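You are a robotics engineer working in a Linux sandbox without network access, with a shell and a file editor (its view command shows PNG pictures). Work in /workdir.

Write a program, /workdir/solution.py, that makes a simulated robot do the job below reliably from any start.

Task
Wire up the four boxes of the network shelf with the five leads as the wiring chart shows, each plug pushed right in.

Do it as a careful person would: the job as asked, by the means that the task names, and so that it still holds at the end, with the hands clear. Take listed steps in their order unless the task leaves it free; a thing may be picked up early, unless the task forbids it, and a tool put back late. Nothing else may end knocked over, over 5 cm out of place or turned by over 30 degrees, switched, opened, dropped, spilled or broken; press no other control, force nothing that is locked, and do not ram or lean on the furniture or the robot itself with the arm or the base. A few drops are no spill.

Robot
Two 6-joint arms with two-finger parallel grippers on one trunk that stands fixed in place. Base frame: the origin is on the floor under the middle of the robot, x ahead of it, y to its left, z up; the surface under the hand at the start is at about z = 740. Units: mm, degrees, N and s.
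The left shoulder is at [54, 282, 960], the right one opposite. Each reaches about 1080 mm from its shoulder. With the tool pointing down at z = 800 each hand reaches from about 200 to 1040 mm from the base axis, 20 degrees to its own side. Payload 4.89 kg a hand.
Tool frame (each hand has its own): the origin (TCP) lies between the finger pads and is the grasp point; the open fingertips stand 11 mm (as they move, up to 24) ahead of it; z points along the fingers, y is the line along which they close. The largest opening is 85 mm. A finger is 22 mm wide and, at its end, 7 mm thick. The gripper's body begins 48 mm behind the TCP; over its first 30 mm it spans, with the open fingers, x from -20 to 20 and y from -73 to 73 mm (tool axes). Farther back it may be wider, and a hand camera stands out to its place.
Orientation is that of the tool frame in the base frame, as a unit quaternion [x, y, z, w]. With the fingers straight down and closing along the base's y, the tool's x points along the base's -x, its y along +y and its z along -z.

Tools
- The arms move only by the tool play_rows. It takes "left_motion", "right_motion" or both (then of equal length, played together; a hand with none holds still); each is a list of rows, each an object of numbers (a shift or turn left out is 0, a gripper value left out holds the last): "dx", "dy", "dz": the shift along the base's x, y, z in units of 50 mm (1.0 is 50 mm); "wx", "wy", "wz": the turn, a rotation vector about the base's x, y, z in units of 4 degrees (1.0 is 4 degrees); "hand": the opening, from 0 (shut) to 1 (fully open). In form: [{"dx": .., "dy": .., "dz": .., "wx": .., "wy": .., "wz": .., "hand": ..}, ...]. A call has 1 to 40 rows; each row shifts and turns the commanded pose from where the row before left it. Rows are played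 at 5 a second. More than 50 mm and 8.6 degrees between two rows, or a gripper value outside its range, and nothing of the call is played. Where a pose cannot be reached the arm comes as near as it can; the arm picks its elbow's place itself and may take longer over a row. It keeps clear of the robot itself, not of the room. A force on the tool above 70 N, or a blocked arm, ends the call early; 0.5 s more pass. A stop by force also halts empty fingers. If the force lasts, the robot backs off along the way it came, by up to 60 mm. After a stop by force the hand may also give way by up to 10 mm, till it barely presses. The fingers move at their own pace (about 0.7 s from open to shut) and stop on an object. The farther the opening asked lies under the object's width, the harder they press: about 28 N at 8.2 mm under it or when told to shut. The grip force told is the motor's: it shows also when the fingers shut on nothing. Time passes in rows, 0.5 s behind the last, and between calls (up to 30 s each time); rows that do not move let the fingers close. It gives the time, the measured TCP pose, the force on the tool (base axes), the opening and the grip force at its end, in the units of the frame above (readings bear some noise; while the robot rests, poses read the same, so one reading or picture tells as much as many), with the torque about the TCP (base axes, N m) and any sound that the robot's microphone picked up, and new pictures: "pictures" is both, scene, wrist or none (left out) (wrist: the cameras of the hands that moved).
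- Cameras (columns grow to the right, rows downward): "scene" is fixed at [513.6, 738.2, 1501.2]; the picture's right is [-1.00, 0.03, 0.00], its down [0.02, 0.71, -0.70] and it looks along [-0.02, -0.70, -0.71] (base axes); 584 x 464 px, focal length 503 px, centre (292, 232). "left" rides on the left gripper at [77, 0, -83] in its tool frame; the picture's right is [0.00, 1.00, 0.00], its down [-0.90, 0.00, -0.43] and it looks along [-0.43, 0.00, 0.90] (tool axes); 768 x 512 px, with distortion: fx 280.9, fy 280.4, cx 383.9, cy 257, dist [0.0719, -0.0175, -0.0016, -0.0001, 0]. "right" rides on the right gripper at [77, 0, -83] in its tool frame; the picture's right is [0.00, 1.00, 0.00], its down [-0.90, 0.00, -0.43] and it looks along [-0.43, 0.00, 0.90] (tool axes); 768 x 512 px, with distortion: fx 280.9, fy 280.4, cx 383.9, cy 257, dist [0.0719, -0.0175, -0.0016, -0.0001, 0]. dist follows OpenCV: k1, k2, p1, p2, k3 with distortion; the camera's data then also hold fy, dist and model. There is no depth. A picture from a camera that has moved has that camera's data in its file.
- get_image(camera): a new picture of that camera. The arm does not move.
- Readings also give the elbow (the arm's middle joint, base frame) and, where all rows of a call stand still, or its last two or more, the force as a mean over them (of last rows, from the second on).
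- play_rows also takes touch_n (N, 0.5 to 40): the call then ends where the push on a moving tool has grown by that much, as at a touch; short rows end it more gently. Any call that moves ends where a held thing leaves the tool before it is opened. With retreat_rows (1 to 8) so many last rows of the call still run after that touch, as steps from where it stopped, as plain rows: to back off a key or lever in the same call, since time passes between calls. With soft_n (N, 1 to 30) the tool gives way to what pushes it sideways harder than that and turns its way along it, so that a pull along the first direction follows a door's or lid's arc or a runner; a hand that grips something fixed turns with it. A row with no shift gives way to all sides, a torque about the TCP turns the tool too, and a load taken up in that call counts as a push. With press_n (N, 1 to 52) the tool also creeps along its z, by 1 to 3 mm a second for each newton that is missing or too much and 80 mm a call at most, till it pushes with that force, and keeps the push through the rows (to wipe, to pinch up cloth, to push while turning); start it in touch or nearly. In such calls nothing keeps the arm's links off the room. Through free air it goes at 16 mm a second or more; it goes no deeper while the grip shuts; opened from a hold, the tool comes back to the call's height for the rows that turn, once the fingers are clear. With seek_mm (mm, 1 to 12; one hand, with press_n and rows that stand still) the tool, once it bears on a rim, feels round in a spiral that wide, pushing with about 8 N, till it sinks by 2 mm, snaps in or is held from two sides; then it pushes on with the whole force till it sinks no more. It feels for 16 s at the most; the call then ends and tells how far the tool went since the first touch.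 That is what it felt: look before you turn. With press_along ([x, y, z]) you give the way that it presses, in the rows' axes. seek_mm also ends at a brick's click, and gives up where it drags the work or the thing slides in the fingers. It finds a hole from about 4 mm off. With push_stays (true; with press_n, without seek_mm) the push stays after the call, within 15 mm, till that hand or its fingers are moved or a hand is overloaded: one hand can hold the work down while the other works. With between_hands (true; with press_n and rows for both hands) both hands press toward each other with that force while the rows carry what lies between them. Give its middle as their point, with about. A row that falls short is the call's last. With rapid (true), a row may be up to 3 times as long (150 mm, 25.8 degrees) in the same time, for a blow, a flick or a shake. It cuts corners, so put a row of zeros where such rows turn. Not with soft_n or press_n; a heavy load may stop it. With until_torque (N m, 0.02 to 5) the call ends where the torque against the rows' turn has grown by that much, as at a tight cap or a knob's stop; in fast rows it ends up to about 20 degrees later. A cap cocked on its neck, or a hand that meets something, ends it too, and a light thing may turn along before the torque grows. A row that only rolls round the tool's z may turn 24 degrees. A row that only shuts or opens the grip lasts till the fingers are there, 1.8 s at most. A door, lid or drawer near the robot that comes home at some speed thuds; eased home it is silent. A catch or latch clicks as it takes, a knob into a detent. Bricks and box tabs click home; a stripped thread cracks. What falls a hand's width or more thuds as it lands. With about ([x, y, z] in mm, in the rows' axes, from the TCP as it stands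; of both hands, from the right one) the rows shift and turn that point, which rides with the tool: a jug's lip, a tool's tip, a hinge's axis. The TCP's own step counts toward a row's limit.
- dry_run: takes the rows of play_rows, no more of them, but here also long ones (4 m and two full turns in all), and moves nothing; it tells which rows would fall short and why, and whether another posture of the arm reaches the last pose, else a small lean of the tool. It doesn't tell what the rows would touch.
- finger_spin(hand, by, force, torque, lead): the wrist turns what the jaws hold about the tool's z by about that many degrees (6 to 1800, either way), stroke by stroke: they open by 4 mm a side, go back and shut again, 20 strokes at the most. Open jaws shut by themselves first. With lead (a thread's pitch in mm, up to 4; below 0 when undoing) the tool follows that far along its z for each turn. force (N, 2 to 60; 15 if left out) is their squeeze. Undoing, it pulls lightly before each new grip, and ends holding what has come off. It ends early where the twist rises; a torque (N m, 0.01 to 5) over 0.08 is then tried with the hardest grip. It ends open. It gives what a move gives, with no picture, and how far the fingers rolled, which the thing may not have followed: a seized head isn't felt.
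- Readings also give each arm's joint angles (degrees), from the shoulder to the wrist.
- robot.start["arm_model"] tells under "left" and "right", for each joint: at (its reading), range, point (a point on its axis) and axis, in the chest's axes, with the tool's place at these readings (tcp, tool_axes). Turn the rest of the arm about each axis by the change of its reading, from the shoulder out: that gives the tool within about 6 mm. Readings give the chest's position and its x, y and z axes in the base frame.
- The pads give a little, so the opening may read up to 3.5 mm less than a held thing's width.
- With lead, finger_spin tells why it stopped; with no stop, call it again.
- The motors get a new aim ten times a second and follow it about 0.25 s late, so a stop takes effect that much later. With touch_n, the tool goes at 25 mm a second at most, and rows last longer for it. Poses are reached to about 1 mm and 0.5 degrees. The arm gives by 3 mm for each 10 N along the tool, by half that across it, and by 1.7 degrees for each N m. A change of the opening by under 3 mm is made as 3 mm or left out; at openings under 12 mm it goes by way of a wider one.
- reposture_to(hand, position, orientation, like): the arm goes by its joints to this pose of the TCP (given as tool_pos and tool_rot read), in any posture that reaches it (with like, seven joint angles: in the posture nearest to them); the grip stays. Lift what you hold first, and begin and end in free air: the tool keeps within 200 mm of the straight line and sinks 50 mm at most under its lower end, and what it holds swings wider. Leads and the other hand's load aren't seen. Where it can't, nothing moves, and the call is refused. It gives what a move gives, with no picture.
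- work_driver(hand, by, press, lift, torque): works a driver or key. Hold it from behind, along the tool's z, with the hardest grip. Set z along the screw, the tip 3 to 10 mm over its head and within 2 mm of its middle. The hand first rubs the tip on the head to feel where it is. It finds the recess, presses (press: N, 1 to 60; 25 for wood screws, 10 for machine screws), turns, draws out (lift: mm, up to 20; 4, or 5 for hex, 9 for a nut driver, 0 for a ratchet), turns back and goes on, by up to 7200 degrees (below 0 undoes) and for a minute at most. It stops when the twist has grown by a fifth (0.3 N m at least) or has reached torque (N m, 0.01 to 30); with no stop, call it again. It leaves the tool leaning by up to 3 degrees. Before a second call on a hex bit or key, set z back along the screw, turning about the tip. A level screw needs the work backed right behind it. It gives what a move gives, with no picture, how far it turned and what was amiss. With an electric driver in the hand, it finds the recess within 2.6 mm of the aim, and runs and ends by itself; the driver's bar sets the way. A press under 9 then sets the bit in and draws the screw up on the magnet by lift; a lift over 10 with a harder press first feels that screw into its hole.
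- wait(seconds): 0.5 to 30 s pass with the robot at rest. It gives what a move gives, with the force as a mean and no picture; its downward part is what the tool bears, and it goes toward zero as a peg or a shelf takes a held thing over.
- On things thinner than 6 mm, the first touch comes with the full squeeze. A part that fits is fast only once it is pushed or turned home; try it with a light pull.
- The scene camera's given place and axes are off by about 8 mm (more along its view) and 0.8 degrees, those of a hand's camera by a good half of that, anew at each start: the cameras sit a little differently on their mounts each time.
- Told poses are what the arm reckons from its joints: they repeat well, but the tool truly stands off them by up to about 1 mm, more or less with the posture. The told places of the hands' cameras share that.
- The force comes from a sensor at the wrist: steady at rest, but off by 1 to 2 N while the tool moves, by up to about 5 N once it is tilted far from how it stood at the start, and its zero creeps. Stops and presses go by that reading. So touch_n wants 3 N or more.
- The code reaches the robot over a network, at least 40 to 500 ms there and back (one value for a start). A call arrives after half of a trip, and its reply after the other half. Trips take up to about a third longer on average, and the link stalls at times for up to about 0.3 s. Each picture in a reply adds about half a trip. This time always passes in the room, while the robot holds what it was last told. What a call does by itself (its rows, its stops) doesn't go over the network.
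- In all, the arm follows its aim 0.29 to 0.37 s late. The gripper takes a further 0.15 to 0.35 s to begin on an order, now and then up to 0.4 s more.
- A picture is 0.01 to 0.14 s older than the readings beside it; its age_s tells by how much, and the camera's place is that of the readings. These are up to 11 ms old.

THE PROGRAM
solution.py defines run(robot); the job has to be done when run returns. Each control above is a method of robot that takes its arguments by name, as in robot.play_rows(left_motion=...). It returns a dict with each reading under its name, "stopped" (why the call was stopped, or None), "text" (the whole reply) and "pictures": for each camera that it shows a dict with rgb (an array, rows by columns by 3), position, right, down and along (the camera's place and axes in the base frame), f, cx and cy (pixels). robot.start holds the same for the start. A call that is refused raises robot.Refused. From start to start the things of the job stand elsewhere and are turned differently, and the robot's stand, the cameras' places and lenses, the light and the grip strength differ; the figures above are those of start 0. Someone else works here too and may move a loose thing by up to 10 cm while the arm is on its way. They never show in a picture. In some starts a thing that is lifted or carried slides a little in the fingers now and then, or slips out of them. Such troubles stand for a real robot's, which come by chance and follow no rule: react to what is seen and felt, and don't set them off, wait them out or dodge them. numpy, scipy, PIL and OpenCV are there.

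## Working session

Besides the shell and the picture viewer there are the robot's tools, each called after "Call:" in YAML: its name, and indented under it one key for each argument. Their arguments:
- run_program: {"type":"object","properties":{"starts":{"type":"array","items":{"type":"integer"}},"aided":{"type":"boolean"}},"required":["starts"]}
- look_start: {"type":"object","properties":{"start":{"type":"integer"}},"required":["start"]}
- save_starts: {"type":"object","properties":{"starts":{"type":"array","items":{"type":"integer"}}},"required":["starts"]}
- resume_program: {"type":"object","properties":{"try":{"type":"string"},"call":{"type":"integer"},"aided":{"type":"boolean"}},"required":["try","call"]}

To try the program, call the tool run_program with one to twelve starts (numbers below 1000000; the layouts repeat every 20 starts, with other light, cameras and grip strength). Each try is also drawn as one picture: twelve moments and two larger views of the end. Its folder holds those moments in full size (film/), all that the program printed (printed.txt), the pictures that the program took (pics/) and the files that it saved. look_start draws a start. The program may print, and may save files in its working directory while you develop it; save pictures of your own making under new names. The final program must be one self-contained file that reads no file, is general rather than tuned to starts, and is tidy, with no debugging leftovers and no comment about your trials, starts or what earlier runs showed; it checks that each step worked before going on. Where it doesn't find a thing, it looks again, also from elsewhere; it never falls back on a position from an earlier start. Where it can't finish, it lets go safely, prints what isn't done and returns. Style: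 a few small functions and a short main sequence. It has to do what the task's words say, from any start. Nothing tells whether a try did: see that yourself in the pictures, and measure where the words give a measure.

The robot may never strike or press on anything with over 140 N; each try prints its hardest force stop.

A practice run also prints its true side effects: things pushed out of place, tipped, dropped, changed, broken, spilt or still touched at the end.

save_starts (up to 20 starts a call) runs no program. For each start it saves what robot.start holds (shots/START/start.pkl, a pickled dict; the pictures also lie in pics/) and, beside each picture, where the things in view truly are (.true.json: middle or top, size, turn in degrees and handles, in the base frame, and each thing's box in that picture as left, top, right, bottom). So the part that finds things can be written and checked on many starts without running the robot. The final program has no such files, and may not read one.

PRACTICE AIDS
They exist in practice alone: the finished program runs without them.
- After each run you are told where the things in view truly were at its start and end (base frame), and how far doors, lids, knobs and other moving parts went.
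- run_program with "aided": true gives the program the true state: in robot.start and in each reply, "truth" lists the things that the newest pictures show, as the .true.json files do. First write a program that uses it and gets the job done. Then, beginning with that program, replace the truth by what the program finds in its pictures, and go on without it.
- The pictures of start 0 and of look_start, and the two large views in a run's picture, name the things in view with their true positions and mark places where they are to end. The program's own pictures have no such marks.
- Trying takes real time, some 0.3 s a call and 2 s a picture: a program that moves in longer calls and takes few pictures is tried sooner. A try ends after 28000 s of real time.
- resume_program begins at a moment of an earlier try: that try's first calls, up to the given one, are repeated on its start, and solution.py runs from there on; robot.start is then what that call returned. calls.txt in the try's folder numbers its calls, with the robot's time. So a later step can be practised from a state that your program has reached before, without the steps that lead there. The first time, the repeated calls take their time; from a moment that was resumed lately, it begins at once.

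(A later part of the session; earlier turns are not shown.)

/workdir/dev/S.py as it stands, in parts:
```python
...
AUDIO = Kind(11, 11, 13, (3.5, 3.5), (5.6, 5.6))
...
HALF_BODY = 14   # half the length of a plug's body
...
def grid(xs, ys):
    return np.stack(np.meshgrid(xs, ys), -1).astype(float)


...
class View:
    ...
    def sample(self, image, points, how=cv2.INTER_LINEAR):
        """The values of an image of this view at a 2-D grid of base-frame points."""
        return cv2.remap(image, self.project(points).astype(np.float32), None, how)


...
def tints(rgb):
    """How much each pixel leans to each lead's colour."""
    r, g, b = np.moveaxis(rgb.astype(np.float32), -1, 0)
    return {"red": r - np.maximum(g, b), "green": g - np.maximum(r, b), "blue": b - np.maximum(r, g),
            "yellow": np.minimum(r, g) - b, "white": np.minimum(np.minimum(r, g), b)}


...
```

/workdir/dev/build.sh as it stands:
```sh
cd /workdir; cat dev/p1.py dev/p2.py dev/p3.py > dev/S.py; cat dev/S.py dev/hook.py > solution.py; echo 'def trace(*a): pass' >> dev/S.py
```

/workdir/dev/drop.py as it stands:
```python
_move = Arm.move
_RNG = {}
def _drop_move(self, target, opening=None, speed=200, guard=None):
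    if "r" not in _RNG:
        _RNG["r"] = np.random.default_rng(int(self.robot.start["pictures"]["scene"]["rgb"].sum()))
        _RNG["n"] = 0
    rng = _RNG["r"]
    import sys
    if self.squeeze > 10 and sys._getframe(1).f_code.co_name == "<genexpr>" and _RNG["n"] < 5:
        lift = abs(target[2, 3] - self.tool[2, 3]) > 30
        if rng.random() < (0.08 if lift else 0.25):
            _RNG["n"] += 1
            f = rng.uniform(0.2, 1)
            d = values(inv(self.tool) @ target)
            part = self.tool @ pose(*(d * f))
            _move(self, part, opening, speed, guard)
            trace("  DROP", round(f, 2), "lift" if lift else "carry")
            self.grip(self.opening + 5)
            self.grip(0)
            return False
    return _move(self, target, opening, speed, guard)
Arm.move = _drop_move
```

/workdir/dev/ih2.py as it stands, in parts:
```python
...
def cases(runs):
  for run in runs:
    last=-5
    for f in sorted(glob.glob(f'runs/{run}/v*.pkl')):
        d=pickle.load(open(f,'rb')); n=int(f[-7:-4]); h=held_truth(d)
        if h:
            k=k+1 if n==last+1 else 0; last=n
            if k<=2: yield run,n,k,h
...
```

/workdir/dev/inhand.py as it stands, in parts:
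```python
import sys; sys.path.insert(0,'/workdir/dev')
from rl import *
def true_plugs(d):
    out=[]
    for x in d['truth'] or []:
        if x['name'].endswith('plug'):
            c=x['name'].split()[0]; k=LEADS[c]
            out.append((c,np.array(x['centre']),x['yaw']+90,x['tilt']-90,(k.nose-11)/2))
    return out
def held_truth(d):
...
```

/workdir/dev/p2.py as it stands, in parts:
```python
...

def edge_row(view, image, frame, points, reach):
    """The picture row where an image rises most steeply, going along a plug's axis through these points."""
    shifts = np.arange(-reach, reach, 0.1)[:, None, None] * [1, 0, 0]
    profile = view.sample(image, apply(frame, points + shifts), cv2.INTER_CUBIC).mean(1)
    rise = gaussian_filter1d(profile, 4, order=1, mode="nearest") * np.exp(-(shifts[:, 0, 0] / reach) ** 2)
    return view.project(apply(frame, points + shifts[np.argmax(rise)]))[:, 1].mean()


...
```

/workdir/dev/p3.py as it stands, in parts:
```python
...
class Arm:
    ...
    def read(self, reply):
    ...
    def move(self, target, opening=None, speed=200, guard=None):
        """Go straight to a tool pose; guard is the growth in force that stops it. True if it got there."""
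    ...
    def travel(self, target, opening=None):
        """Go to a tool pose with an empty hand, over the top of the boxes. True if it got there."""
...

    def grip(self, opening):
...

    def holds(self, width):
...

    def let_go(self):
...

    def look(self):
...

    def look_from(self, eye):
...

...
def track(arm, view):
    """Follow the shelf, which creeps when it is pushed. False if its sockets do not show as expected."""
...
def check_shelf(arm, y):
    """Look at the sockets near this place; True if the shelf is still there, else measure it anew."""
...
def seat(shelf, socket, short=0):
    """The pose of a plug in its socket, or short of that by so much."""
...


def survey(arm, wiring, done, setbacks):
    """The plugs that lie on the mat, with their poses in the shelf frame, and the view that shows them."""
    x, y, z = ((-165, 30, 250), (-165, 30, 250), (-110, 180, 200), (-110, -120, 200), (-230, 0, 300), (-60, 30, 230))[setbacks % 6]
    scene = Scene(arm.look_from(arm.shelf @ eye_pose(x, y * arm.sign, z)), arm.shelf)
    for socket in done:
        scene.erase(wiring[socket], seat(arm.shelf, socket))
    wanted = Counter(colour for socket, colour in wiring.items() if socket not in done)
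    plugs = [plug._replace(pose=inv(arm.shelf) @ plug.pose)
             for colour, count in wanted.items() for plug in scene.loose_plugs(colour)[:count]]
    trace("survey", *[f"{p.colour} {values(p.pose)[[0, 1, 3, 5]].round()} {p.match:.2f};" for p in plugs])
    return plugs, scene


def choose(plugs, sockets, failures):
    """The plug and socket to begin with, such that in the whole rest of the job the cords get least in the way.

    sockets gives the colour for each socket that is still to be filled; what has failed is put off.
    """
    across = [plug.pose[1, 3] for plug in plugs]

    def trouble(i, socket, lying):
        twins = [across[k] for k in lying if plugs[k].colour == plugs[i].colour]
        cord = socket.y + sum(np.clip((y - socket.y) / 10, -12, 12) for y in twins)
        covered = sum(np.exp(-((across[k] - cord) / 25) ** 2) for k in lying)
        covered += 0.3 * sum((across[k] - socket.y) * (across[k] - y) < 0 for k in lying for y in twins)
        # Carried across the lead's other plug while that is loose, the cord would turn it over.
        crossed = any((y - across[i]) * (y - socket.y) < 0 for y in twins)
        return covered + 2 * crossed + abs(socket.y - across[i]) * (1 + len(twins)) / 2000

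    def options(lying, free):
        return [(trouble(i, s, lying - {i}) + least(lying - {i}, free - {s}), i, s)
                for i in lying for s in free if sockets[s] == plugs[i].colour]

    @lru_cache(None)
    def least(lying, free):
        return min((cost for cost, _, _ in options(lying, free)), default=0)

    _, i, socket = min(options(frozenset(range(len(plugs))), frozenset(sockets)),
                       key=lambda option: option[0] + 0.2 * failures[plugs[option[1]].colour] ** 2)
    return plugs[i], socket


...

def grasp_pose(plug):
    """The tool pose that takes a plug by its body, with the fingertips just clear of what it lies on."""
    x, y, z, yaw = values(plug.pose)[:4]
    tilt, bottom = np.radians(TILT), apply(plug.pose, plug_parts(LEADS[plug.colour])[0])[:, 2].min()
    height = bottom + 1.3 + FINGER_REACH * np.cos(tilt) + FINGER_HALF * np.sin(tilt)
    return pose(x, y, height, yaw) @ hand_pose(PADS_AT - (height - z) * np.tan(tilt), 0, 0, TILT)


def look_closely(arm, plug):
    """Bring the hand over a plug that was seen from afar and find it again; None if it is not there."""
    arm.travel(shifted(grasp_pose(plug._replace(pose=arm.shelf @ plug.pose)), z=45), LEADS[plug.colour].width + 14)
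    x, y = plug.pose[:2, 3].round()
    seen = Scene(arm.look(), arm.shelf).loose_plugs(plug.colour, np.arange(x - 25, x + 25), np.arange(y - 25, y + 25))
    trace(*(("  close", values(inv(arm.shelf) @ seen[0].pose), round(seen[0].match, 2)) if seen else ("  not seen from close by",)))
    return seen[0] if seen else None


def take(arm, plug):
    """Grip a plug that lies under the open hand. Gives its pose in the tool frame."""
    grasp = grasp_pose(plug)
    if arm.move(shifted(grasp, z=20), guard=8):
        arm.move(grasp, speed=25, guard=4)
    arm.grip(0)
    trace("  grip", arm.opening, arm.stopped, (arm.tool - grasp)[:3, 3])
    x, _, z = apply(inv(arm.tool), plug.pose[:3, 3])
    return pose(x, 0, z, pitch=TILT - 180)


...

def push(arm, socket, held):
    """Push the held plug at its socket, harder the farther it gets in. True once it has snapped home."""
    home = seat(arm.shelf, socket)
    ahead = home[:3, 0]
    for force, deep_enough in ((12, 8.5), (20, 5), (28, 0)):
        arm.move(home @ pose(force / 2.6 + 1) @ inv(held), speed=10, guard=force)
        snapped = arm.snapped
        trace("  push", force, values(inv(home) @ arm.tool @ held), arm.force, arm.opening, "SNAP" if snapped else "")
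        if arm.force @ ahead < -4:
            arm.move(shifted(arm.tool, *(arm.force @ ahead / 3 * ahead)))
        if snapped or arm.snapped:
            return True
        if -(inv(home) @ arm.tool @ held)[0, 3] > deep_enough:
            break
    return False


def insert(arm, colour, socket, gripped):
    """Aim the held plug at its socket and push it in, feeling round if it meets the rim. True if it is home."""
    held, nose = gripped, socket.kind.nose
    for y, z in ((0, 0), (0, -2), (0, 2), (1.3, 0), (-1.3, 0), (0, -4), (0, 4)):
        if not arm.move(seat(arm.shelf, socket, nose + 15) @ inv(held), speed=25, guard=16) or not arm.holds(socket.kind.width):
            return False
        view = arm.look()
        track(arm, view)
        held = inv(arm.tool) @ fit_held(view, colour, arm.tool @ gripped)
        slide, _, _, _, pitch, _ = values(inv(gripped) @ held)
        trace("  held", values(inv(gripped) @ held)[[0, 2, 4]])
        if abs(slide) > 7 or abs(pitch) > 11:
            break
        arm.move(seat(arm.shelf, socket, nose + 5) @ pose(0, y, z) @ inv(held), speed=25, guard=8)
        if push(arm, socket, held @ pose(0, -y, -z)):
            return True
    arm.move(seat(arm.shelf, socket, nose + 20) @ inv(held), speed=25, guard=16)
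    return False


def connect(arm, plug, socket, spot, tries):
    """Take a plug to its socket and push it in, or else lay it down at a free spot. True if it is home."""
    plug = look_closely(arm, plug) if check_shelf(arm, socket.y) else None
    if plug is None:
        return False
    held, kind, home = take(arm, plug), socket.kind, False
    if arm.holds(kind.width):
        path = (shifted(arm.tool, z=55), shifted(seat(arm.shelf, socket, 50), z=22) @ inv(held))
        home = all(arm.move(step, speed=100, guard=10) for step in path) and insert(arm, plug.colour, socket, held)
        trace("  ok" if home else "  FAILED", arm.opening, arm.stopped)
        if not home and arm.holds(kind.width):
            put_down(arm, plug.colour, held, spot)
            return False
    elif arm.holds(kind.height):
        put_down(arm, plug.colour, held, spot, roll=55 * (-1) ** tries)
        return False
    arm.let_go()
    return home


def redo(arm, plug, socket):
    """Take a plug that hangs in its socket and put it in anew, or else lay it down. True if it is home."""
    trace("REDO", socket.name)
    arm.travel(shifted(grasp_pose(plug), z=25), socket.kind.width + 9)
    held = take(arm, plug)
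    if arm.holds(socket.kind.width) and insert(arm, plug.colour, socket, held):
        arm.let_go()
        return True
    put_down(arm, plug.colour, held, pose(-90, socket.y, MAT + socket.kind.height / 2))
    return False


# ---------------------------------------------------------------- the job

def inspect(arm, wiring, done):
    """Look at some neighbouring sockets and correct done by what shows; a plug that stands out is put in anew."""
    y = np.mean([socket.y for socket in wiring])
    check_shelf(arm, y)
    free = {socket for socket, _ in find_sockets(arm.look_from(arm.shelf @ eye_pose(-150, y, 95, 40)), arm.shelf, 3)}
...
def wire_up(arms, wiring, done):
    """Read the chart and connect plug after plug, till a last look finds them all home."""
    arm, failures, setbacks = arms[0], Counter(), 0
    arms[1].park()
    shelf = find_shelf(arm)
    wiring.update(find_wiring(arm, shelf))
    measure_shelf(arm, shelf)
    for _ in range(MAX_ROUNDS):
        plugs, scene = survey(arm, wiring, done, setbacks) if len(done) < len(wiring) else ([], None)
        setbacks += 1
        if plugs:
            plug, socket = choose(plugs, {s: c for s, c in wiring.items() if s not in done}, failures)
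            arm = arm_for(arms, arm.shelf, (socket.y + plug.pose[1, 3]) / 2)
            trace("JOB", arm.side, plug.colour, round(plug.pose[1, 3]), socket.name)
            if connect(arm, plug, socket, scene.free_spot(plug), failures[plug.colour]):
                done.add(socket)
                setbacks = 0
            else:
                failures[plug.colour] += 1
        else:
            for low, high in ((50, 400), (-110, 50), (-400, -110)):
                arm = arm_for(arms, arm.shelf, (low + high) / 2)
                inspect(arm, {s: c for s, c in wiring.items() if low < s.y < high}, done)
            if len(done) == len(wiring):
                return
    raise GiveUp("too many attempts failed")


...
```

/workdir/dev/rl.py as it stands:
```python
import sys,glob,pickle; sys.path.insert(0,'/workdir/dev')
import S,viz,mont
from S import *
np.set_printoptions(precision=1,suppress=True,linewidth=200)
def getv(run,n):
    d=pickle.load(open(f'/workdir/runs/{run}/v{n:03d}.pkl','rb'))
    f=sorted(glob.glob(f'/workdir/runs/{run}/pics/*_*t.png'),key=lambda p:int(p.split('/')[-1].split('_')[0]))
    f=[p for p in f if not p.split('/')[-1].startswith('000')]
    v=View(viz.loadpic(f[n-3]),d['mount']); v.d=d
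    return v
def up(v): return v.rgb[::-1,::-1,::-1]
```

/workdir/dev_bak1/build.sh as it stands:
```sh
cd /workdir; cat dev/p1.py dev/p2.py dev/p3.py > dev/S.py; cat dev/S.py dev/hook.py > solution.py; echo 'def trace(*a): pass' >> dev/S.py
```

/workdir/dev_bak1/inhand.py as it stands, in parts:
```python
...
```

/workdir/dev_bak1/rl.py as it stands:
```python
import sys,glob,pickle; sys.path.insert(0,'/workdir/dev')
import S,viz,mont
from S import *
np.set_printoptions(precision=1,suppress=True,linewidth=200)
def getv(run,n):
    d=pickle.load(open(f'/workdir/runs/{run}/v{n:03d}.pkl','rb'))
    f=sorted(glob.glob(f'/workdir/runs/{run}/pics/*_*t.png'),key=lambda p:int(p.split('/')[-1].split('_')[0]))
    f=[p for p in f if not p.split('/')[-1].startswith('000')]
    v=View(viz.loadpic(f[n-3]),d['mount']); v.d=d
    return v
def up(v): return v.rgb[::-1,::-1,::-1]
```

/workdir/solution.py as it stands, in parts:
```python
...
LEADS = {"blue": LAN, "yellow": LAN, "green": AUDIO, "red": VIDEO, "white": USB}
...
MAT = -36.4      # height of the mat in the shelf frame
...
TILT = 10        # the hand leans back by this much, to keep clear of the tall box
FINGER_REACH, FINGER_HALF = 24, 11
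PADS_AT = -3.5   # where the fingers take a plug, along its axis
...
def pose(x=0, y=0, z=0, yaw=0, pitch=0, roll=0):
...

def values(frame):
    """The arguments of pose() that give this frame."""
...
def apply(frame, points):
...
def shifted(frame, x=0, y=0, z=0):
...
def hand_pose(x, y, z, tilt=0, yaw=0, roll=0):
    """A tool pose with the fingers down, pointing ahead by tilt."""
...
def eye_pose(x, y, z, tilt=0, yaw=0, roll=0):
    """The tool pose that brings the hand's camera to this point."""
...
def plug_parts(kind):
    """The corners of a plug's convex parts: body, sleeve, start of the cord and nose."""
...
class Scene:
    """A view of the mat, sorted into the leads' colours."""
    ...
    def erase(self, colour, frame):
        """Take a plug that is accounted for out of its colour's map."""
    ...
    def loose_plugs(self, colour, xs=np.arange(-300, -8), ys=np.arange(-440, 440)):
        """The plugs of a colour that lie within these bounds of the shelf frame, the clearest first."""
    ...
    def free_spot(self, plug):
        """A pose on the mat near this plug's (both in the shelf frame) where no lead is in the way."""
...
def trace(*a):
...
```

```bash
cd /workdir; python - <<'EOF'
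s=open('dev/p3.py').read()
def sub(a,b,new):
    global s
    i=s.index(a); j=s.index(b,i); s=s[:i]+new+s[j:]
sub('def survey(','def choose(','''def survey(arm, wiring, done, setbacks):
    """The plugs that lie on the mat, with their poses in the shelf frame, and the view that shows them."""
    wanted = Counter(colour for socket, colour in wiring.items() if socket not in done)
    eyes = np.roll([(-165, 30, 250), (-110, 180, 200), (-110, -120, 200), (-230, 0, 300), (-60, 30, 230)], -(setbacks // 2), 0)
    results = []
    for x, y, z in eyes[:3]:
        scene = Scene(arm.look_from(arm.shelf @ eye_pose(x, y * arm.sign, z)), arm.shelf)
        for socket in done:
            scene.erase(wiring[socket], seat(arm.shelf, socket))
        plugs = [plug._replace(pose=inv(arm.shelf) @ plug.pose)
                 for colour, count in wanted.items() for plug in scene.loose_plugs(colour)[:count]]
        trace("survey", *[f"{p.colour} {values(p.pose)[[0, 1, 3, 5]].round()} {p.match:.2f};" for p in plugs])
        results.append((plugs, scene))
        if len(plugs) == sum(wanted.values()):
            break
        trace("  AGAIN")
    return max(results, key=lambda result: sum(plug.match for plug in result[0]))


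''')
s=s.replace('def choose(plugs, sockets, failures):','def choose(plugs, sockets, first):').replace('; what has failed is put off.','; first is one to be preferred.')
s=s.replace('''    _, i, socket = min(options(frozenset(range(len(plugs))), frozenset(sockets)),
                       key=lambda option: option[0] + 0.2 * failures[plugs[option[1]].colour] ** 2)
''','''    _, i, socket = min(options(frozenset(range(len(plugs))), frozenset(sockets)),
                       key=lambda option: option[0] - (option[2] == first))
''')
sub('def grasp_pose(','def look_closely(','''def grasp_pose(plug, along=PADS_AT):
    """The tool pose that takes a plug at this place on its axis, with the fingertips just clear of what it lies on."""
    x, y, z, yaw = values(plug.pose)[:4]
    tilt, bottom = np.radians(TILT), apply(plug.pose, plug_parts(LEADS[plug.colour])[0])[:, 2].min()
    height = bottom + 1.3 + FINGER_REACH * np.cos(tilt) + FINGER_HALF * np.sin(tilt)
    return pose(x, y, height, yaw) @ hand_pose(along - (height - z) * np.tan(tilt), 0, 0, TILT)


''')
sub('def take(','def push(','''def take(arm, plug, along, opening, leeway):
    """Grip a plug that lies under the hand. Gives its pose in the tool frame; None if something stops the fingers."""
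    grasp = grasp_pose(plug, along)
    if arm.move(shifted(grasp, z=20), opening, guard=8):
        arm.move(grasp, speed=25, guard=4)
    if arm.tool[2, 3] - grasp[2, 3] > leeway:
        trace("  BLOCKED", round(arm.tool[2, 3] - grasp[2, 3]))
        arm.move(shifted(arm.tool, z=30), speed=100)
        return None
    arm.grip(0)
    trace("  grip", arm.opening, arm.stopped, (arm.tool - grasp)[:3, 3])
    x, _, z = apply(inv(arm.tool), plug.pose[:3, 3])
    return pose(x, 0, z, pitch=TILT - 180)


def put_down(arm, held, spot, roll=0):
    """Lay the held plug on the mat, from behind so that its cord is not sprung; rolled, it falls onto its next face."""
    target = arm.shelf @ spot @ pose(roll=roll) @ inv(held)
    trace("  PUT DOWN", values(spot), roll)
    if not (arm.move(shifted(arm.tool, z=arm.shelf[2, 3] + 45 - arm.tool[2, 3]), guard=6)
            and arm.move(shifted(target, x=-35, z=55), guard=6) and arm.move(shifted(target, z=25), guard=6)):
        trace("  SNAG")
    arm.move(shifted(arm.tool, z=target[2, 3] - arm.tool[2, 3]), guard=4)
    arm.let_go()


def draw_out(arm, plug, spot, leeway):
    """Take a plug that is hemmed in by its sleeve or its cord, draw it back and lay it at a free spot."""
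    for along in (-27, -45):
        held = take(arm, plug, along, 16, leeway)
        if held is not None:
            if arm.opening > 2:
                arm.move(plug.pose @ pose(-35, 0, 6) @ inv(held), guard=6)
                put_down(arm, held, spot)
            else:
                arm.let_go()
            return


''')
s=s.replace("((0, 0), (0, -2), (0, 2), (1.3, 0), (-1.3, 0), (0, -4), (0, 4))","((0, 0), (0, -2), (0, 2), (0, -4), (1.3, 0), (-1.3, 0), (0, 4), (0, -6))")
s=s.replace("if abs(slide) > 7 or abs(pitch) > 11:","if not (-6 < slide < 10 and -15 < pitch < 28):")
sub('def connect(','# ---------------------------------------------------------------- the job','''def connect(arm, plug, socket, spot, tries):
    """Take a plug to its socket and push it in, or else lay it down at a free spot. True if it is home."""
    plug = look_closely(arm, plug) if check_shelf(arm, socket.y) else None
    if plug is None:
        return False
    kind, leeway = socket.kind, 4.5 + 1.5 * tries
    held = take(arm, plug, PADS_AT, kind.width + 14, leeway)
    if held is None:
        held = take(arm, plug, PADS_AT, kind.width + 5, leeway)
    if held is None:
        draw_out(arm, plug, spot, leeway)
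        return False
    path = (shifted(arm.tool, z=55), shifted(seat(arm.shelf, socket, 50), z=22) @ inv(held))
    home = arm.holds(kind.width) and all(arm.move(step, guard=6) for step in path) and insert(arm, plug.colour, socket, held)
    trace("  ok" if home else "  FAILED", arm.opening, arm.stopped)
    if home or not (arm.holds(kind.width) or arm.holds(kind.height)):
        arm.let_go()
    else:
        put_down(arm, held, spot, roll=0 if arm.holds(kind.width) else 55 * (-1) ** tries)
    return home


def redo(arm, plug, socket):
    """Take a plug that hangs in its socket and put it in anew, or else lay it down. True if it is home."""
    trace("REDO", socket.name)
    arm.travel(shifted(grasp_pose(plug), z=25), socket.kind.width + 9)
    held = take(arm, plug, PADS_AT, socket.kind.width + 9, 5)
    if held is None:
        return False
    home = arm.holds(socket.kind.width) and insert(arm, plug.colour, socket, held)
    if home:
        arm.let_go()
    else:
        put_down(arm, held, pose(-90, socket.y, MAT + socket.kind.height / 2))
    return home


''')
s=s.replace("    arm, failures, setbacks = arms[0], Counter(), 0\n","    arm, socket, setbacks = arms[0], None, 0\n")
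s=s.replace("if s not in done}, failures)","if s not in done}, socket)")
s=s.replace('''scene.free_spot(plug), failures[plug.colour]):
                done.add(socket)
                setbacks = 0
            else:
                failures[plug.colour] += 1
''','''scene.free_spot(plug), setbacks - 1):
                done.add(socket)
                setbacks = 0
''')
open('dev/p3.py','w').write(s)
s=open('dev/drop.py').read()
s=s.replace('_RNG["n"] < 5','_RNG["n"] < 4')
open('dev/drop.py','w').write(s)
EOF
sh dev/build.sh; cat dev/drop.py >> solution.py; python -c "import solution"; rm log.txt; python tmp/m.py 3 0.6 011_start5:95c,96c,116c
```

```text
(no output)
```

View /workdir/tmp/a.png

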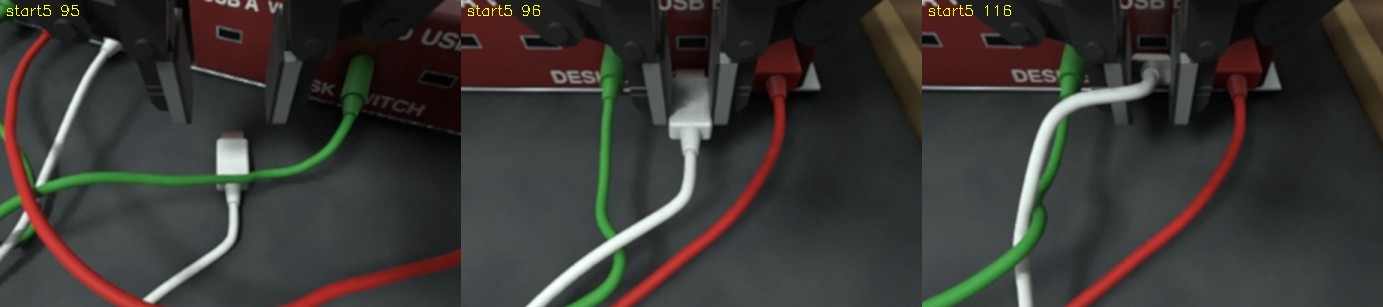

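```bash
cd /workdir; cat > tmp/e7.py <<'EOF'
import sys,re,time; sys.path.insert(0,'/workdir/dev')
from inhand import *
def fit2(view, colour, frame, floor=0.05, sig=0.9, pp=15, ps=5):
    kind = LEADS[colour]
    half, across = kind.width / 2, np.linspace(-1, 1, 9)
    def heights(ys):
        return np.sqrt(half ** 2 - ys ** 2) if kind == AUDIO else kind.height / 2 - 0.3
    end, blunt = (HALF_BODY + 0.6, 0.6) if kind == AUDIO else (HALF_BODY - 0.2, 0)
    front = across * (2.5 if kind == AUDIO else half - 1)
    rear = np.outer([1, -1], np.linspace(4.2, max(half - 1, 5.2), 4)).ravel()
    tint = tints(view.rgb)
    shaded = np.log(tint[colour] + 20) if colour == "white" else tint[colour] / (view.rgb.max(2) + np.float32(25))
    ends = [(-tint[colour], end, front, heights(front)), (shaded, -end, rear, -heights(rear)),
            (-tint["white"], HALF_BODY + kind.nose - blunt, 0.3 * kind.nose_size[0] * across, kind.nose_size[1] / 2 - blunt)]
    slide, pitch = grid(np.arange(-9, 12, 0.2), np.arange(-22, 32, 0.5)).reshape(-1, 2, 1).transpose(1, 0, 2)
    lift = 0.17 * np.maximum(pitch, 0)
    cos, sin = np.cos(np.radians(pitch)), np.sin(np.radians(pitch))
    score = -(slide[:, 0] / ps) ** 2 / 2 - (pitch[:, 0] / pp) ** 2 / 2
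    for image, x, y, z in ends:
        points = np.dstack(np.broadcast_arrays(slide + PADS_AT + (x - PADS_AT) * cos + z * sin, y, lift - (x - PADS_AT) * sin + z * cos))
        rise = view.sample(gaussian_filter1d(image, sig, axis=0, order=1), apply(frame, points), cv2.INTER_CUBIC).mean(1)
        score += np.log(np.maximum(rise, 0) / max(rise.max(), 1e-6) + floor)
    b = np.argmax(score)
    return frame @ pose(slide[b, 0] + PADS_AT, 0, lift[b, 0], 0, pitch[b, 0]) @ pose(-PADS_AT)
def load():
    import os
    if os.path.exists('tmp/cases2.pkl'): return pickle.load(open('tmp/cases2.pkl','rb'))
    out=[]
    for run,n,k,c,P,val,v in pickle.load(open('tmp/cases.pkl','rb')):
        if k==0: continue
        lev=v.d['tool']@inv(hand_pose(0,0,0,TILT))
        z0=val[2] if abs(val[2]+26.8-LEADS[c].height/2)>1.5 and val[4]==0 else -27.0+LEADS[c].height/2
        out.append((run,n,c,P,lev@pose(7.3,0,z0),v))
    for run in sorted(glob.glob('runs/01[01]*')):
        run=run[5:]; last=-5; gz=0
        for l in open(f'runs/{run}/log.txt'):
            if '  grip ' in l: gz=float(l.strip().rstrip(']').split()[-1])
            if '  held ' in l:
                n=int(re.search(r'p(\d+)\]',l)[1])
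                if n!=last+1:
                    v=getv(run,n); h=held_truth(v.d)
                    if h: out.append((run,n,h[0],h[1],v.d['tool']@inv(hand_pose(0,0,0,TILT))@pose(7.3,0,-26.8+LEADS[h[0]].height/2-gz),v))
                last=n
    for o in out: o[-1].d['truth']=None
    pickle.dump(out,open('tmp/cases2.pkl','wb')); return out
def ev(f,show=True):
    R={}
    for run,n,c,P,g,v in C:
        F=f(v,c,g); t=values(inv(g)@P)[[0,2,4]]; e=values(inv(g)@F)[[0,2,4]]; tip=[14+LEADS[c].nose,0,0]
        dz=(apply(F,tip)-apply(P,tip))[2]
        if abs(e[2]-t[2])>3.2 or abs(dz)>2.2:
            if show: print('  ',run,n,c,'true',t,'est',e,'tip dz %.1f'%dz)
        else: R.setdefault(c,[]).append(np.r_[e-t,dz])
    for c in R: a=np.array(R[c]); print(c,len(a),a.mean(0),a.std(0))
C=load()
if __name__=='__main__':
    print(len(C)); ev(fit_held); t=time.time(); ev(fit2); print((time.time()-t)/len(C))
EOF
python tmp/e7.py
```

```text
233
   008_start4 46 green true [-2.2 -0.7  0. ] est [-1.4  0.1  3.8] tip dz -1.0
   008_start4 82 yellow true [  1.4  -0.1 -18. ] est [ -0.1   0.1 -14.1] tip dz -1.5
   011_start0 124 white true [-15.8   3.3  17. ] est [-8.2  1.4 19.4] tip dz -2.8
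   011_start5 35 green true [-1.5 -1.1  0. ] est [-1.3  0.4  4. ] tip dz -0.4
   011_start5 96 white true [-4.  -0.3  2. ] est [ -4.    0.7 -13.6] tip dz 7.0
   011_start5 116 white true [ 9.2  7.2 33. ] est [-29.5  24.2 -31.2] tip dz 40.6
white 48 [ 0.1 -0.   0.7 -0.3] [1.1 0.9 1.3 0.6]
red 46 [-0.6  0.5  0.4  0.4] [0.8 0.6 0.8 0.6]
green 42 [ 0.6 -0.4 -0.6 -0.2] [1.  0.6 0.9 0.8]
yellow 46 [-0.4 -0.3  0.5 -0.6] [0.9 0.7 0.8 0.6]
blue 45 [-0.4 -0.2  0.8 -0.6] [0.7 0.6 1.  0.6]
   008_start4 82 yellow true [  1.4  -0.1 -18. ] est [ -0.7   0.8 -13. ] tip dz -1.3
   011_start0 124 white true [-15.8   3.3  17. ] est [-5.2  0.5  5. ] tip dz 1.8
   011_start5 116 white true [ 9.2  7.2 33. ] est [11.6  2.  18. ] tip dz -0.0
white 49 [-0.2  0.3  1.1 -0.1] [1.1 0.9 1.1 0.7]
red 46 [-0.4  0.4  0.5  0.2] [0.9 0.7 1.  0.6]
green 44 [-0.1  0.3 -0.8  0.7] [1.  0.5 0.7 0.7]
yellow 46 [-0.4 -0.3  0.8 -0.6] [0.9 0.7 0.8 0.6]
blue 45 [-0.6 -0.1  0.7 -0.4] [0.8 0.5 1.2 0.6]
0.07050518621190935
```

```bash
cd /workdir; python - <<'EOF'
s=open('dev/p2.py').read()
s=s[:s.index('def edge_row(')]+'''def find_slip(view, colour, frame):
    """How a held plug lies off this pose, slid along and pitched in the fingers, from the edges that cross it."""
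    kind, tint = LEADS[colour], tints(view.rgb)
    half, across = kind.width / 2, np.linspace(-1, 1, 9)
    end, blunt = (HALF_BODY + 0.6, 0.6) if kind == AUDIO else (HALF_BODY - 0.2, 0)
    front = across * (2.5 if kind == AUDIO else half - 1)
    rear = np.outer([1, -1], np.linspace(4.2, max(half - 1, 5.2), 4)).ravel()
    top, bottom = (np.sqrt(half ** 2 - ys ** 2) if kind == AUDIO else kind.height / 2 - 0.3 for ys in (front, rear))
    shaded = np.log(tint[colour] + 20) if colour == "white" else tint[colour] / (view.rgb.max(2) + np.float32(25))
    # The body's two ends and the tip of the nose, each with an image that gets brighter there toward the nose.
    ends = [(-tint[colour], end, front, top), (shaded, -end, rear, -bottom),
            (-tint["white"], HALF_BODY + kind.nose - blunt, 0.3 * kind.nose_size[0] * across, kind.nose_size[1] / 2 - blunt)]
    slide, pitch = grid(np.arange(-9, 12, 0.2), np.arange(-22, 32, 0.5)).reshape(-1, 2).T[..., None]
    lift = 0.17 * np.maximum(pitch, 0)   # a plug that lay on its nose has its middle raised
    cos, sin = np.cos(np.radians(pitch)), np.sin(np.radians(pitch))
    score = -((slide / 5) ** 2 + (pitch / 15) ** 2) / 2
    for image, x, y, z in ends:
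        points = np.broadcast_arrays(slide + PADS_AT + (x - PADS_AT) * cos + z * sin, y, lift - (x - PADS_AT) * sin + z * cos)
        rise = view.sample(gaussian_filter1d(image, 0.9, axis=0, order=1), apply(frame, np.dstack(points)), cv2.INTER_CUBIC)
        rise = np.maximum(rise.mean(1, keepdims=True), 1e-6)
        score += np.log(rise / rise.max() + 0.05)
    slide, lift, pitch = np.c_[slide, lift, pitch][np.argmax(score)]
    return pose(slide + PADS_AT, 0, lift, 0, pitch) @ pose(-PADS_AT)
'''
open('dev/p2.py','w').write(s)
s=open('dev/p3.py').read()
i=s.index('def insert('); j=s.index('def connect(')
s=s[:i]+'''def insert(arm, colour, socket, gripped):
    """Aim the held plug at its socket and push it in, feeling round if it meets the rim. True if it is home."""
    held, nose = gripped, socket.kind.nose
    for attempt, (y, z) in enumerate(((0, 0), (0, -2), (0, 2), (0, 0), (0, -4), (1.3, 0), (-1.3, 0), (0, 4), (0, -6))):
        arm.move(seat(arm.shelf, socket, nose + 15) @ inv(held), speed=25, guard=16)
        if arm.stopped or not arm.holds(socket.kind.width):
            return False
        view = arm.look()
        track(arm, view)
        # One attempt goes by the grip alone, in case the picture misleads.
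        slip = np.eye(4) if attempt == 3 else find_slip(view, colour, arm.tool @ gripped)
        trace("  held", values(slip)[[0, 2, 4]])
        if not (-6 < values(slip)[0] < 10 and -15 < values(slip)[4] < 28):
            break
        held = gripped @ slip
        arm.move(seat(arm.shelf, socket, nose + 5) @ pose(0, y, z) @ inv(held), speed=25, guard=8)
        if push(arm, socket, held @ pose(0, -y, -z)):
            return True
    arm.move(seat(arm.shelf, socket, nose + 20) @ inv(held), speed=25, guard=16)
    return False


'''+s[j:]
open('dev/p3.py','w').write(s)
EOF
sh dev/build.sh; cat > tmp/e8.py <<'EOF'
import sys; sys.path.insert(0,'/workdir/tmp')
from e7 import *
ev(lambda v,c,g: g@find_slip(v,c,g))
EOF
python tmp/e8.py; cat dev/drop.py >> solution.py
```

```text
   008_start4 82 yellow true [  1.4  -0.1 -18. ] est [ -0.7   0.8 -13. ] tip dz -1.3
   011_start0 124 white true [-15.8   3.3  17. ] est [-5.2  0.5  5. ] tip dz 1.8
   011_start5 116 white true [ 9.2  7.2 33. ] est [11.6  2.  18. ] tip dz -0.0
white 49 [-0.2  0.3  1.1 -0.1] [1.1 0.9 1.1 0.7]
red 46 [-0.4  0.4  0.5  0.2] [0.9 0.7 1.  0.6]
green 44 [-0.1  0.3 -0.8  0.7] [1.  0.5 0.7 0.7]
yellow 46 [-0.4 -0.3  0.8 -0.6] [0.9 0.7 0.8 0.6]
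blue 45 [-0.6 -0.1  0.7 -0.4] [0.8 0.5 1.2 0.6]
```

Call:
run_program:
  starts: [0,1,2,3,5,6]
  aided: true

```text
start 0: the program ran to its end; ended at 634 s after 367 calls; force stops 0; side effects: none; picture: runs/012_start0/film.png
truly, at the start (base frame, mm): blue network lead middle [454.0, 170.0, 750.0]; blue network plug middle [559.0, 206.0, 754.0], turned -90.0 degrees; blue network plug middle [559.0, 134.0, 754.0], turned -90.0 degrees; yellow network lead middle [454.0, 310.0, 750.0]; yellow network plug middle [559.0, 346.0, 754.0], turned -90.0 degrees; yellow network plug middle [559.0, 274.0, 754.0], turned -90.0 degrees; green audio lead middle [454.0, 29.0, 750.0]; green audio plug middle [560.0, 66.0, 753.0], turned -90.0 degrees; green audio plug middle [560.0, -6.0, 753.0], turned -90.0 degrees; red video lead middle [454.0, -250.0, 750.0]; red video plug middle [557.0, -214.0, 753.0], turned -90.0 degrees; red video plug middle [557.0, -286.0, 753.0], turned -90.0 degrees; white usb lead middle [454.0, -111.0, 750.0]; white usb plug middle [557.0, -74.0, 752.0], turned -90.0 degrees; white usb plug middle [557.0, -146.0, 752.0], turned -90.0 degrees; network shelf middle [675.0, 30.0, 798.0], turned -90.0 degrees
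truly, at the end (base frame, mm): blue network lead middle [509.0, 205.0, 766.0]; blue network plug middle [610.0, 273.0, 784.0], turned -90.0 degrees; blue network plug middle [611.0, 145.0, 784.0], turned -90.0 degrees; yellow network lead middle [512.0, 133.0, 768.0]; yellow network plug middle [611.0, 213.0, 784.0], turned -90.0 degrees; yellow network plug middle [611.0, 54.0, 784.0], turned -90.0 degrees; green audio lead middle [529.0, -78.0, 777.0]; green audio plug middle [613.0, -179.0, 784.0], turned -90.0 degrees; green audio plug middle [612.0, 18.0, 784.0], turned -89.0 degrees; red video lead middle [525.0, -135.0, 772.0]; red video plug middle [609.0, -17.0, 784.0], turned -88.0 degrees; red video plug middle [611.0, -250.0, 784.0], turned -90.0 degrees; white usb lead middle [514.0, -131.0, 766.0]; white usb plug middle [610.0, -52.0, 784.0], turned -90.0 degrees; white usb plug middle [610.0, -215.0, 784.0], turned -90.0 degrees
All ten plugs are home.

start 1: the program ran to its end; ended at 712 s after 370 calls; force stops 0; side effects: none; picture: runs/012_start1/film.png
truly, at the start (base frame, mm): blue network lead middle [404.0, 121.0, 750.0]; blue network plug middle [511.0, 156.0, 754.0], turned -91.0 degrees; blue network plug middle [510.0, 84.0, 754.0], turned -91.0 degrees; yellow network lead middle [406.0, 261.0, 750.0]; yellow network plug middle [512.0, 296.0, 754.0], turned -91.0 degrees; yellow network plug middle [511.0, 224.0, 754.0], turned -91.0 degrees; green audio lead middle [403.0, -19.0, 750.0]; green audio plug middle [509.0, 16.0, 753.0], turned -91.0 degrees; green audio plug middle [508.0, -56.0, 753.0], turned -91.0 degrees; red video lead middle [399.0, -298.0, 750.0]; red video plug middle [503.0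, -264.0, 753.0], turned -91.0 degrees; red video plug middle [502.0, -336.0, 753.0], turned -91.0 degrees; white usb lead middle [401.0, -159.0, 750.0]; white usb plug middle [505.0, -124.0, 752.0], turned -91.0 degrees; white usb plug middle [504.0, -196.0, 752.0], turned -91.0 degrees; wiring chart middle [852.0, 56.0, 873.0], turned -96.0 degrees
truly, at the end (base frame, mm): blue network lead middle [461.0, 154.0, 766.0]; blue network plug middle [563.0, 222.0, 784.0], turned -90.0 degrees; blue network plug middle [562.0, 94.0, 784.0], turned -90.0 degrees; yellow network lead middle [462.0, 83.0, 768.0]; yellow network plug middle [562.0, 161.0, 784.0], turned -90.0 degrees; yellow network plug middle [561.0, 3.0, 784.0], turned -90.0 degrees; green audio lead middle [478.0, -129.0, 777.0]; green audio plug middle [561.0, -230.0, 784.0], turned -91.0 degrees; green audio plug middle [562.0, -32.0, 784.0], turned -90.0 degrees; red video lead middle [484.0, -183.0, 775.0]; red video plug middle [558.0, -301.0, 784.0], turned -91.0 degrees; red video plug middle [559.0, -67.0, 784.0], turned -90.0 degrees; white usb lead middle [462.0, -180.0, 765.0]; white usb plug middle [559.0, -103.0, 784.0], turned -90.0 degrees; white usb plug middle [558.0, -265.0, 784.0], turned -90.0 degrees; teal t-shirt middle [708.0, 573.0, 784.0], its own corners (two of the hem, then the upper outer ends) [[700.0, 667.0, 743.0], [727.0, 563.0, 742.0], [579.0, 654.0, 752.0], [767.0, 642.0, 741.0]], the middle of its top edge [676.0, 463.0, 744.0], 12% lying open
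All ten plugs are home.

start 2: the program ran to its end; ended at 652 s after 376 calls; force stops 0; side effects: none; picture: runs/012_start2/film.png
truly, at the start (base frame, mm): blue network lead middle [552.0, 125.0, 750.0]; blue network plug middle [659.0, 159.0, 754.0], turned -91.0 degrees; blue network plug middle [658.0, 87.0, 754.0], turned -91.0 degrees; yellow network lead middle [554.0, 265.0, 750.0]; yellow network plug middle [661.0, 299.0, 754.0], turned -91.0 degrees; yellow network plug middle [660.0, 227.0, 754.0], turned -91.0 degrees; green audio lead middle [550.0, -16.0, 750.0]; green audio plug middle [657.0, 19.0, 753.0], turned -91.0 degrees; green audio plug middle [656.0, -53.0, 753.0], turned -91.0 degrees; red video lead middle [546.0, -295.0, 750.0]; red video plug middle [651.0, -261.0, 753.0], turned -91.0 degrees; red video plug middle [650.0, -333.0, 753.0], turned -91.0 degrees; white usb lead middle [548.0, -156.0, 750.0]; white usb plug middle [653.0, -121.0, 752.0], turned -91.0 degrees; white usb plug middle [652.0, -193.0, 752.0], turned -91.0 degrees; black project board middle [647.0, -17.0, 751.0], turned -91.0 degrees
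truly, at the end (base frame, mm): blue network lead middle [609.0, 158.0, 766.0]; blue network plug middle [711.0, 225.0, 784.0], turned -90.0 degrees; blue network plug middle [710.0, 97.0, 784.0], turned -90.0 degrees; yellow network lead middle [611.0, 87.0, 766.0]; yellow network plug middle [711.0, 165.0, 784.0], turned -90.0 degrees; yellow network plug middle [709.0, 6.0, 784.0], turned -91.0 degrees; green audio lead middle [626.0, -125.0, 777.0]; green audio plug middle [708.0, -227.0, 784.0], turned -91.0 degrees; green audio plug middle [710.0, -29.0, 784.0], turned -90.0 degrees; red video lead middle [620.0, -181.0, 772.0]; red video plug middle [707.0, -64.0, 784.0], turned -90.0 degrees; red video plug middle [705.0, -298.0, 784.0], turned -91.0 degrees; white usb lead middle [610.0, -177.0, 766.0]; white usb plug middle [706.0, -100.0, 784.0], turned -90.0 degrees; white usb plug middle [705.0, -262.0, 784.0], turned -91.0 degrees
All ten plugs are home.

start 3: the program ran to its end; ended at 933 s after 525 calls; force stops 0; side effects: none; picture: runs/012_start3/film.png
truly, at the start (base frame, mm): blue network lead middle [554.0, 170.0, 750.0]; blue network plug middle [659.0, 206.0, 754.0], turned -90.0 degrees; blue network plug middle [659.0, 134.0, 754.0], turned -90.0 degrees; yellow network lead middle [554.0, 310.0, 750.0]; yellow network plug middle [659.0, 346.0, 754.0], turned -90.0 degrees; yellow network plug middle [659.0, 274.0, 754.0], turned -90.0 degrees; green audio lead middle [554.0, 29.0, 750.0]; green audio plug middle [660.0, 66.0, 753.0], turned -90.0 degrees; green audio plug middle [660.0, -6.0, 753.0], turned -90.0 degrees; red video lead middle [554.0, -250.0, 750.0]; red video plug middle [657.0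, -214.0, 753.0], turned -90.0 degrees; red video plug middle [657.0, -286.0, 753.0], turned -90.0 degrees; white usb lead middle [554.0, -111.0, 750.0]; white usb plug middle [657.0, -74.0, 752.0], turned -90.0 degrees; white usb plug middle [657.0, -146.0, 752.0], turned -90.0 degrees; network shelf middle [775.0, 30.0, 798.0], turned -90.0 degrees
truly, at the end (base frame, mm): blue network lead middle [612.0, 201.0, 765.0]; blue network plug middle [712.0, 271.0, 784.0], turned -89.0 degrees; blue network plug middle [715.0, 143.0, 784.0], turned -89.0 degrees; yellow network lead middle [616.0, 130.0, 768.0]; yellow network plug middle [713.0, 211.0, 784.0], turned -88.0 degrees; yellow network plug middle [717.0, 52.0, 784.0], turned -89.0 degrees; green audio lead middle [644.0, -92.0, 783.0]; green audio plug middle [723.0, -181.0, 784.0], turned 92.0 degrees; green audio plug middle [718.0, 17.0, 784.0], turned -88.0 degrees; red video lead middle [635.0, -136.0, 770.0]; red video plug middle [717.0, -18.0, 784.0], turned -88.0 degrees; white usb lead middle [624.0, -133.0, 764.0]; white usb plug middle [718.0, -53.0, 783.0], turned -89.0 degrees; white usb plug middle [722.0, -215.0, 784.0], turned -89.0 degrees
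All ten plugs are home.

start 5: the program ran to its end; ended at 564 s after 326 calls; force stops 0; side effects: none; picture: runs/012_start5/film.png
truly, at the start (base frame, mm): blue network lead middle [599.0, 167.0, 750.0]; blue network plug middle [705.0, 204.0, 754.0], turned -89.0 degrees; blue network plug middle [706.0, 132.0, 754.0], turned -89.0 degrees; yellow network lead middle [598.0, 307.0, 750.0]; yellow network plug middle [703.0, 344.0, 754.0], turned -89.0 degrees; yellow network plug middle [704.0, 272.0, 754.0], turned -89.0 degrees; green audio lead middle [602.0, 26.0, 750.0]; green audio plug middle [707.0, 64.0, 753.0], turned -89.0 degrees; green audio plug middle [708.0, -8.0, 753.0], turned -89.0 degrees; red video lead middle [605.0, -253.0, 750.0]; red video plug middle [709.0, -216.0, 753.0], turned -89.0 degrees; red video plug middle [710.0, -288.0, 753.0], turned -89.0 degrees; white usb lead middle [604.0, -114.0, 750.0]; white usb plug middle [707.0, -76.0, 752.0], turned -89.0 degrees; white usb plug middle [708.0, -148.0, 752.0], turned -89.0 degrees; black project board middle [698.0, 28.0, 751.0], turned -89.0 degrees
truly, at the end (base frame, mm): blue network lead middle [599.0, 167.0, 750.0]; blue network plug middle [705.0, 204.0, 754.0], turned -89.0 degrees; blue network plug middle [706.0, 132.0, 754.0], turned -89.0 degrees; yellow network lead middle [598.0, 307.0, 750.0]; yellow network plug middle [703.0, 344.0, 754.0], turned -89.0 degrees; yellow network plug middle [704.0, 272.0, 754.0], turned -89.0 degrees; green audio lead middle [632.0, 23.0, 760.0]; green audio plug middle [708.0, 66.0, 754.0], turned -92.0 degrees; green audio plug middle [759.0, 18.0, 784.0], turned -89.0 degrees; red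 video lead middle [652.0, -180.0, 764.0]; red video plug middle [712.0, -50.0, 787.0], turned -38.0 degrees; red video plug middle [761.0, -251.0, 784.0], turned -89.0 degrees; white usb lead middle [633.0, -82.0, 758.0]; white usb plug middle [756.0, -52.0, 784.0], turned -93.0 degrees; white usb plug middle [709.0, -146.0, 752.0], turned -92.0 degrees; black project board middle [698.0, 28.0, 751.0], turned -89.0 degrees
Stopped, because the sockets could not be measured. Not done: blue lead to DRIVE BOX LAN, blue lead to NETWORK SWITCH 3, yellow lead to NETWORK SWITCH 1, yellow lead to MINI PC LAN, green lead to DESK SWITCH AUDIO, red lead to MINI PC VIDEO, white lead to DESK SWITCH USB B.

start 6: the program ran to its end; ended at 780 s after 375 calls; force stops 0; side effects: none; picture: runs/012_start6/film.png
truly, at the start (base frame, mm): blue network lead middle [404.0, 120.0, 750.0]; blue network plug middle [509.0, 156.0, 754.0], turned -90.0 degrees; blue network plug middle [509.0, 84.0, 754.0], turned -90.0 degrees; yellow network lead middle [404.0, 260.0, 750.0]; yellow network plug middle [509.0, 296.0, 754.0], turned -90.0 degrees; yellow network plug middle [509.0, 224.0, 754.0], turned -90.0 degrees; green audio lead middle [404.0, -21.0, 750.0]; green audio plug middle [510.0, 16.0, 753.0], turned -90.0 degrees; green audio plug middle [510.0, -56.0, 753.0], turned -90.0 degrees; red video lead middle [404.0, -300.0, 750.0]; red video plug middle [507.0, -264.0, 753.0], turned -90.0 degrees; red video plug middle [507.0, -336.0, 753.0], turned -90.0 degrees; white usb lead middle [404.0, -161.0, 750.0]; white usb plug middle [507.0, -124.0, 752.0], turned -90.0 degrees; white usb plug middle [507.0, -196.0, 752.0], turned -90.0 degrees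; teal t-shirt middle [708.0, 573.0, 784.0], its own corners (two of the hem, then the upper outer ends) [[700.0, 667.0, 743.0], [727.0, 563.0, 742.0], [579.0, 654.0, 752.0], [767.0, 642.0, 741.0]], the middle of its top edge [676.0, 463.0, 744.0], 12% lying open
truly, at the end (base frame, mm): blue network lead middle [459.0, 155.0, 766.0]; blue network plug middle [560.0, 223.0, 784.0], turned -90.0 degrees; blue network plug middle [561.0, 95.0, 784.0], turned -90.0 degrees; yellow network lead middle [462.0, 84.0, 768.0]; yellow network plug middle [561.0, 163.0, 784.0], turned -90.0 degrees; yellow network plug middle [561.0, 4.0, 784.0], turned -90.0 degrees; green audio lead middle [479.0, -128.0, 777.0]; green audio plug middle [563.0, -229.0, 784.0], turned -90.0 degrees; green audio plug middle [562.0, -31.0, 784.0], turned -89.0 degrees; red video lead middle [474.0, -185.0, 771.0]; red video plug middle [559.0, -67.0, 784.0], turned -87.0 degrees; red video plug middle [560.0, -300.0, 784.0], turned -90.0 degrees; white usb lead middle [463.0, -183.0, 765.0]; white usb plug middle [559.0, -103.0, 783.0], turned -86.0 degrees; white usb plug middle [560.0, -264.0, 784.0], turned -90.0 degrees; teal t-shirt middle [708.0, 573.0, 784.0], its own corners (two of the hem, then the upper outer ends) [[700.0, 667.0, 743.0], [727.0, 563.0, 742.0], [579.0, 654.0, 752.0], [767.0, 642.0, 741.0]], the middle of its top edge [676.0, 463.0, 744.0], 12% lying open
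All ten plugs are home.
```

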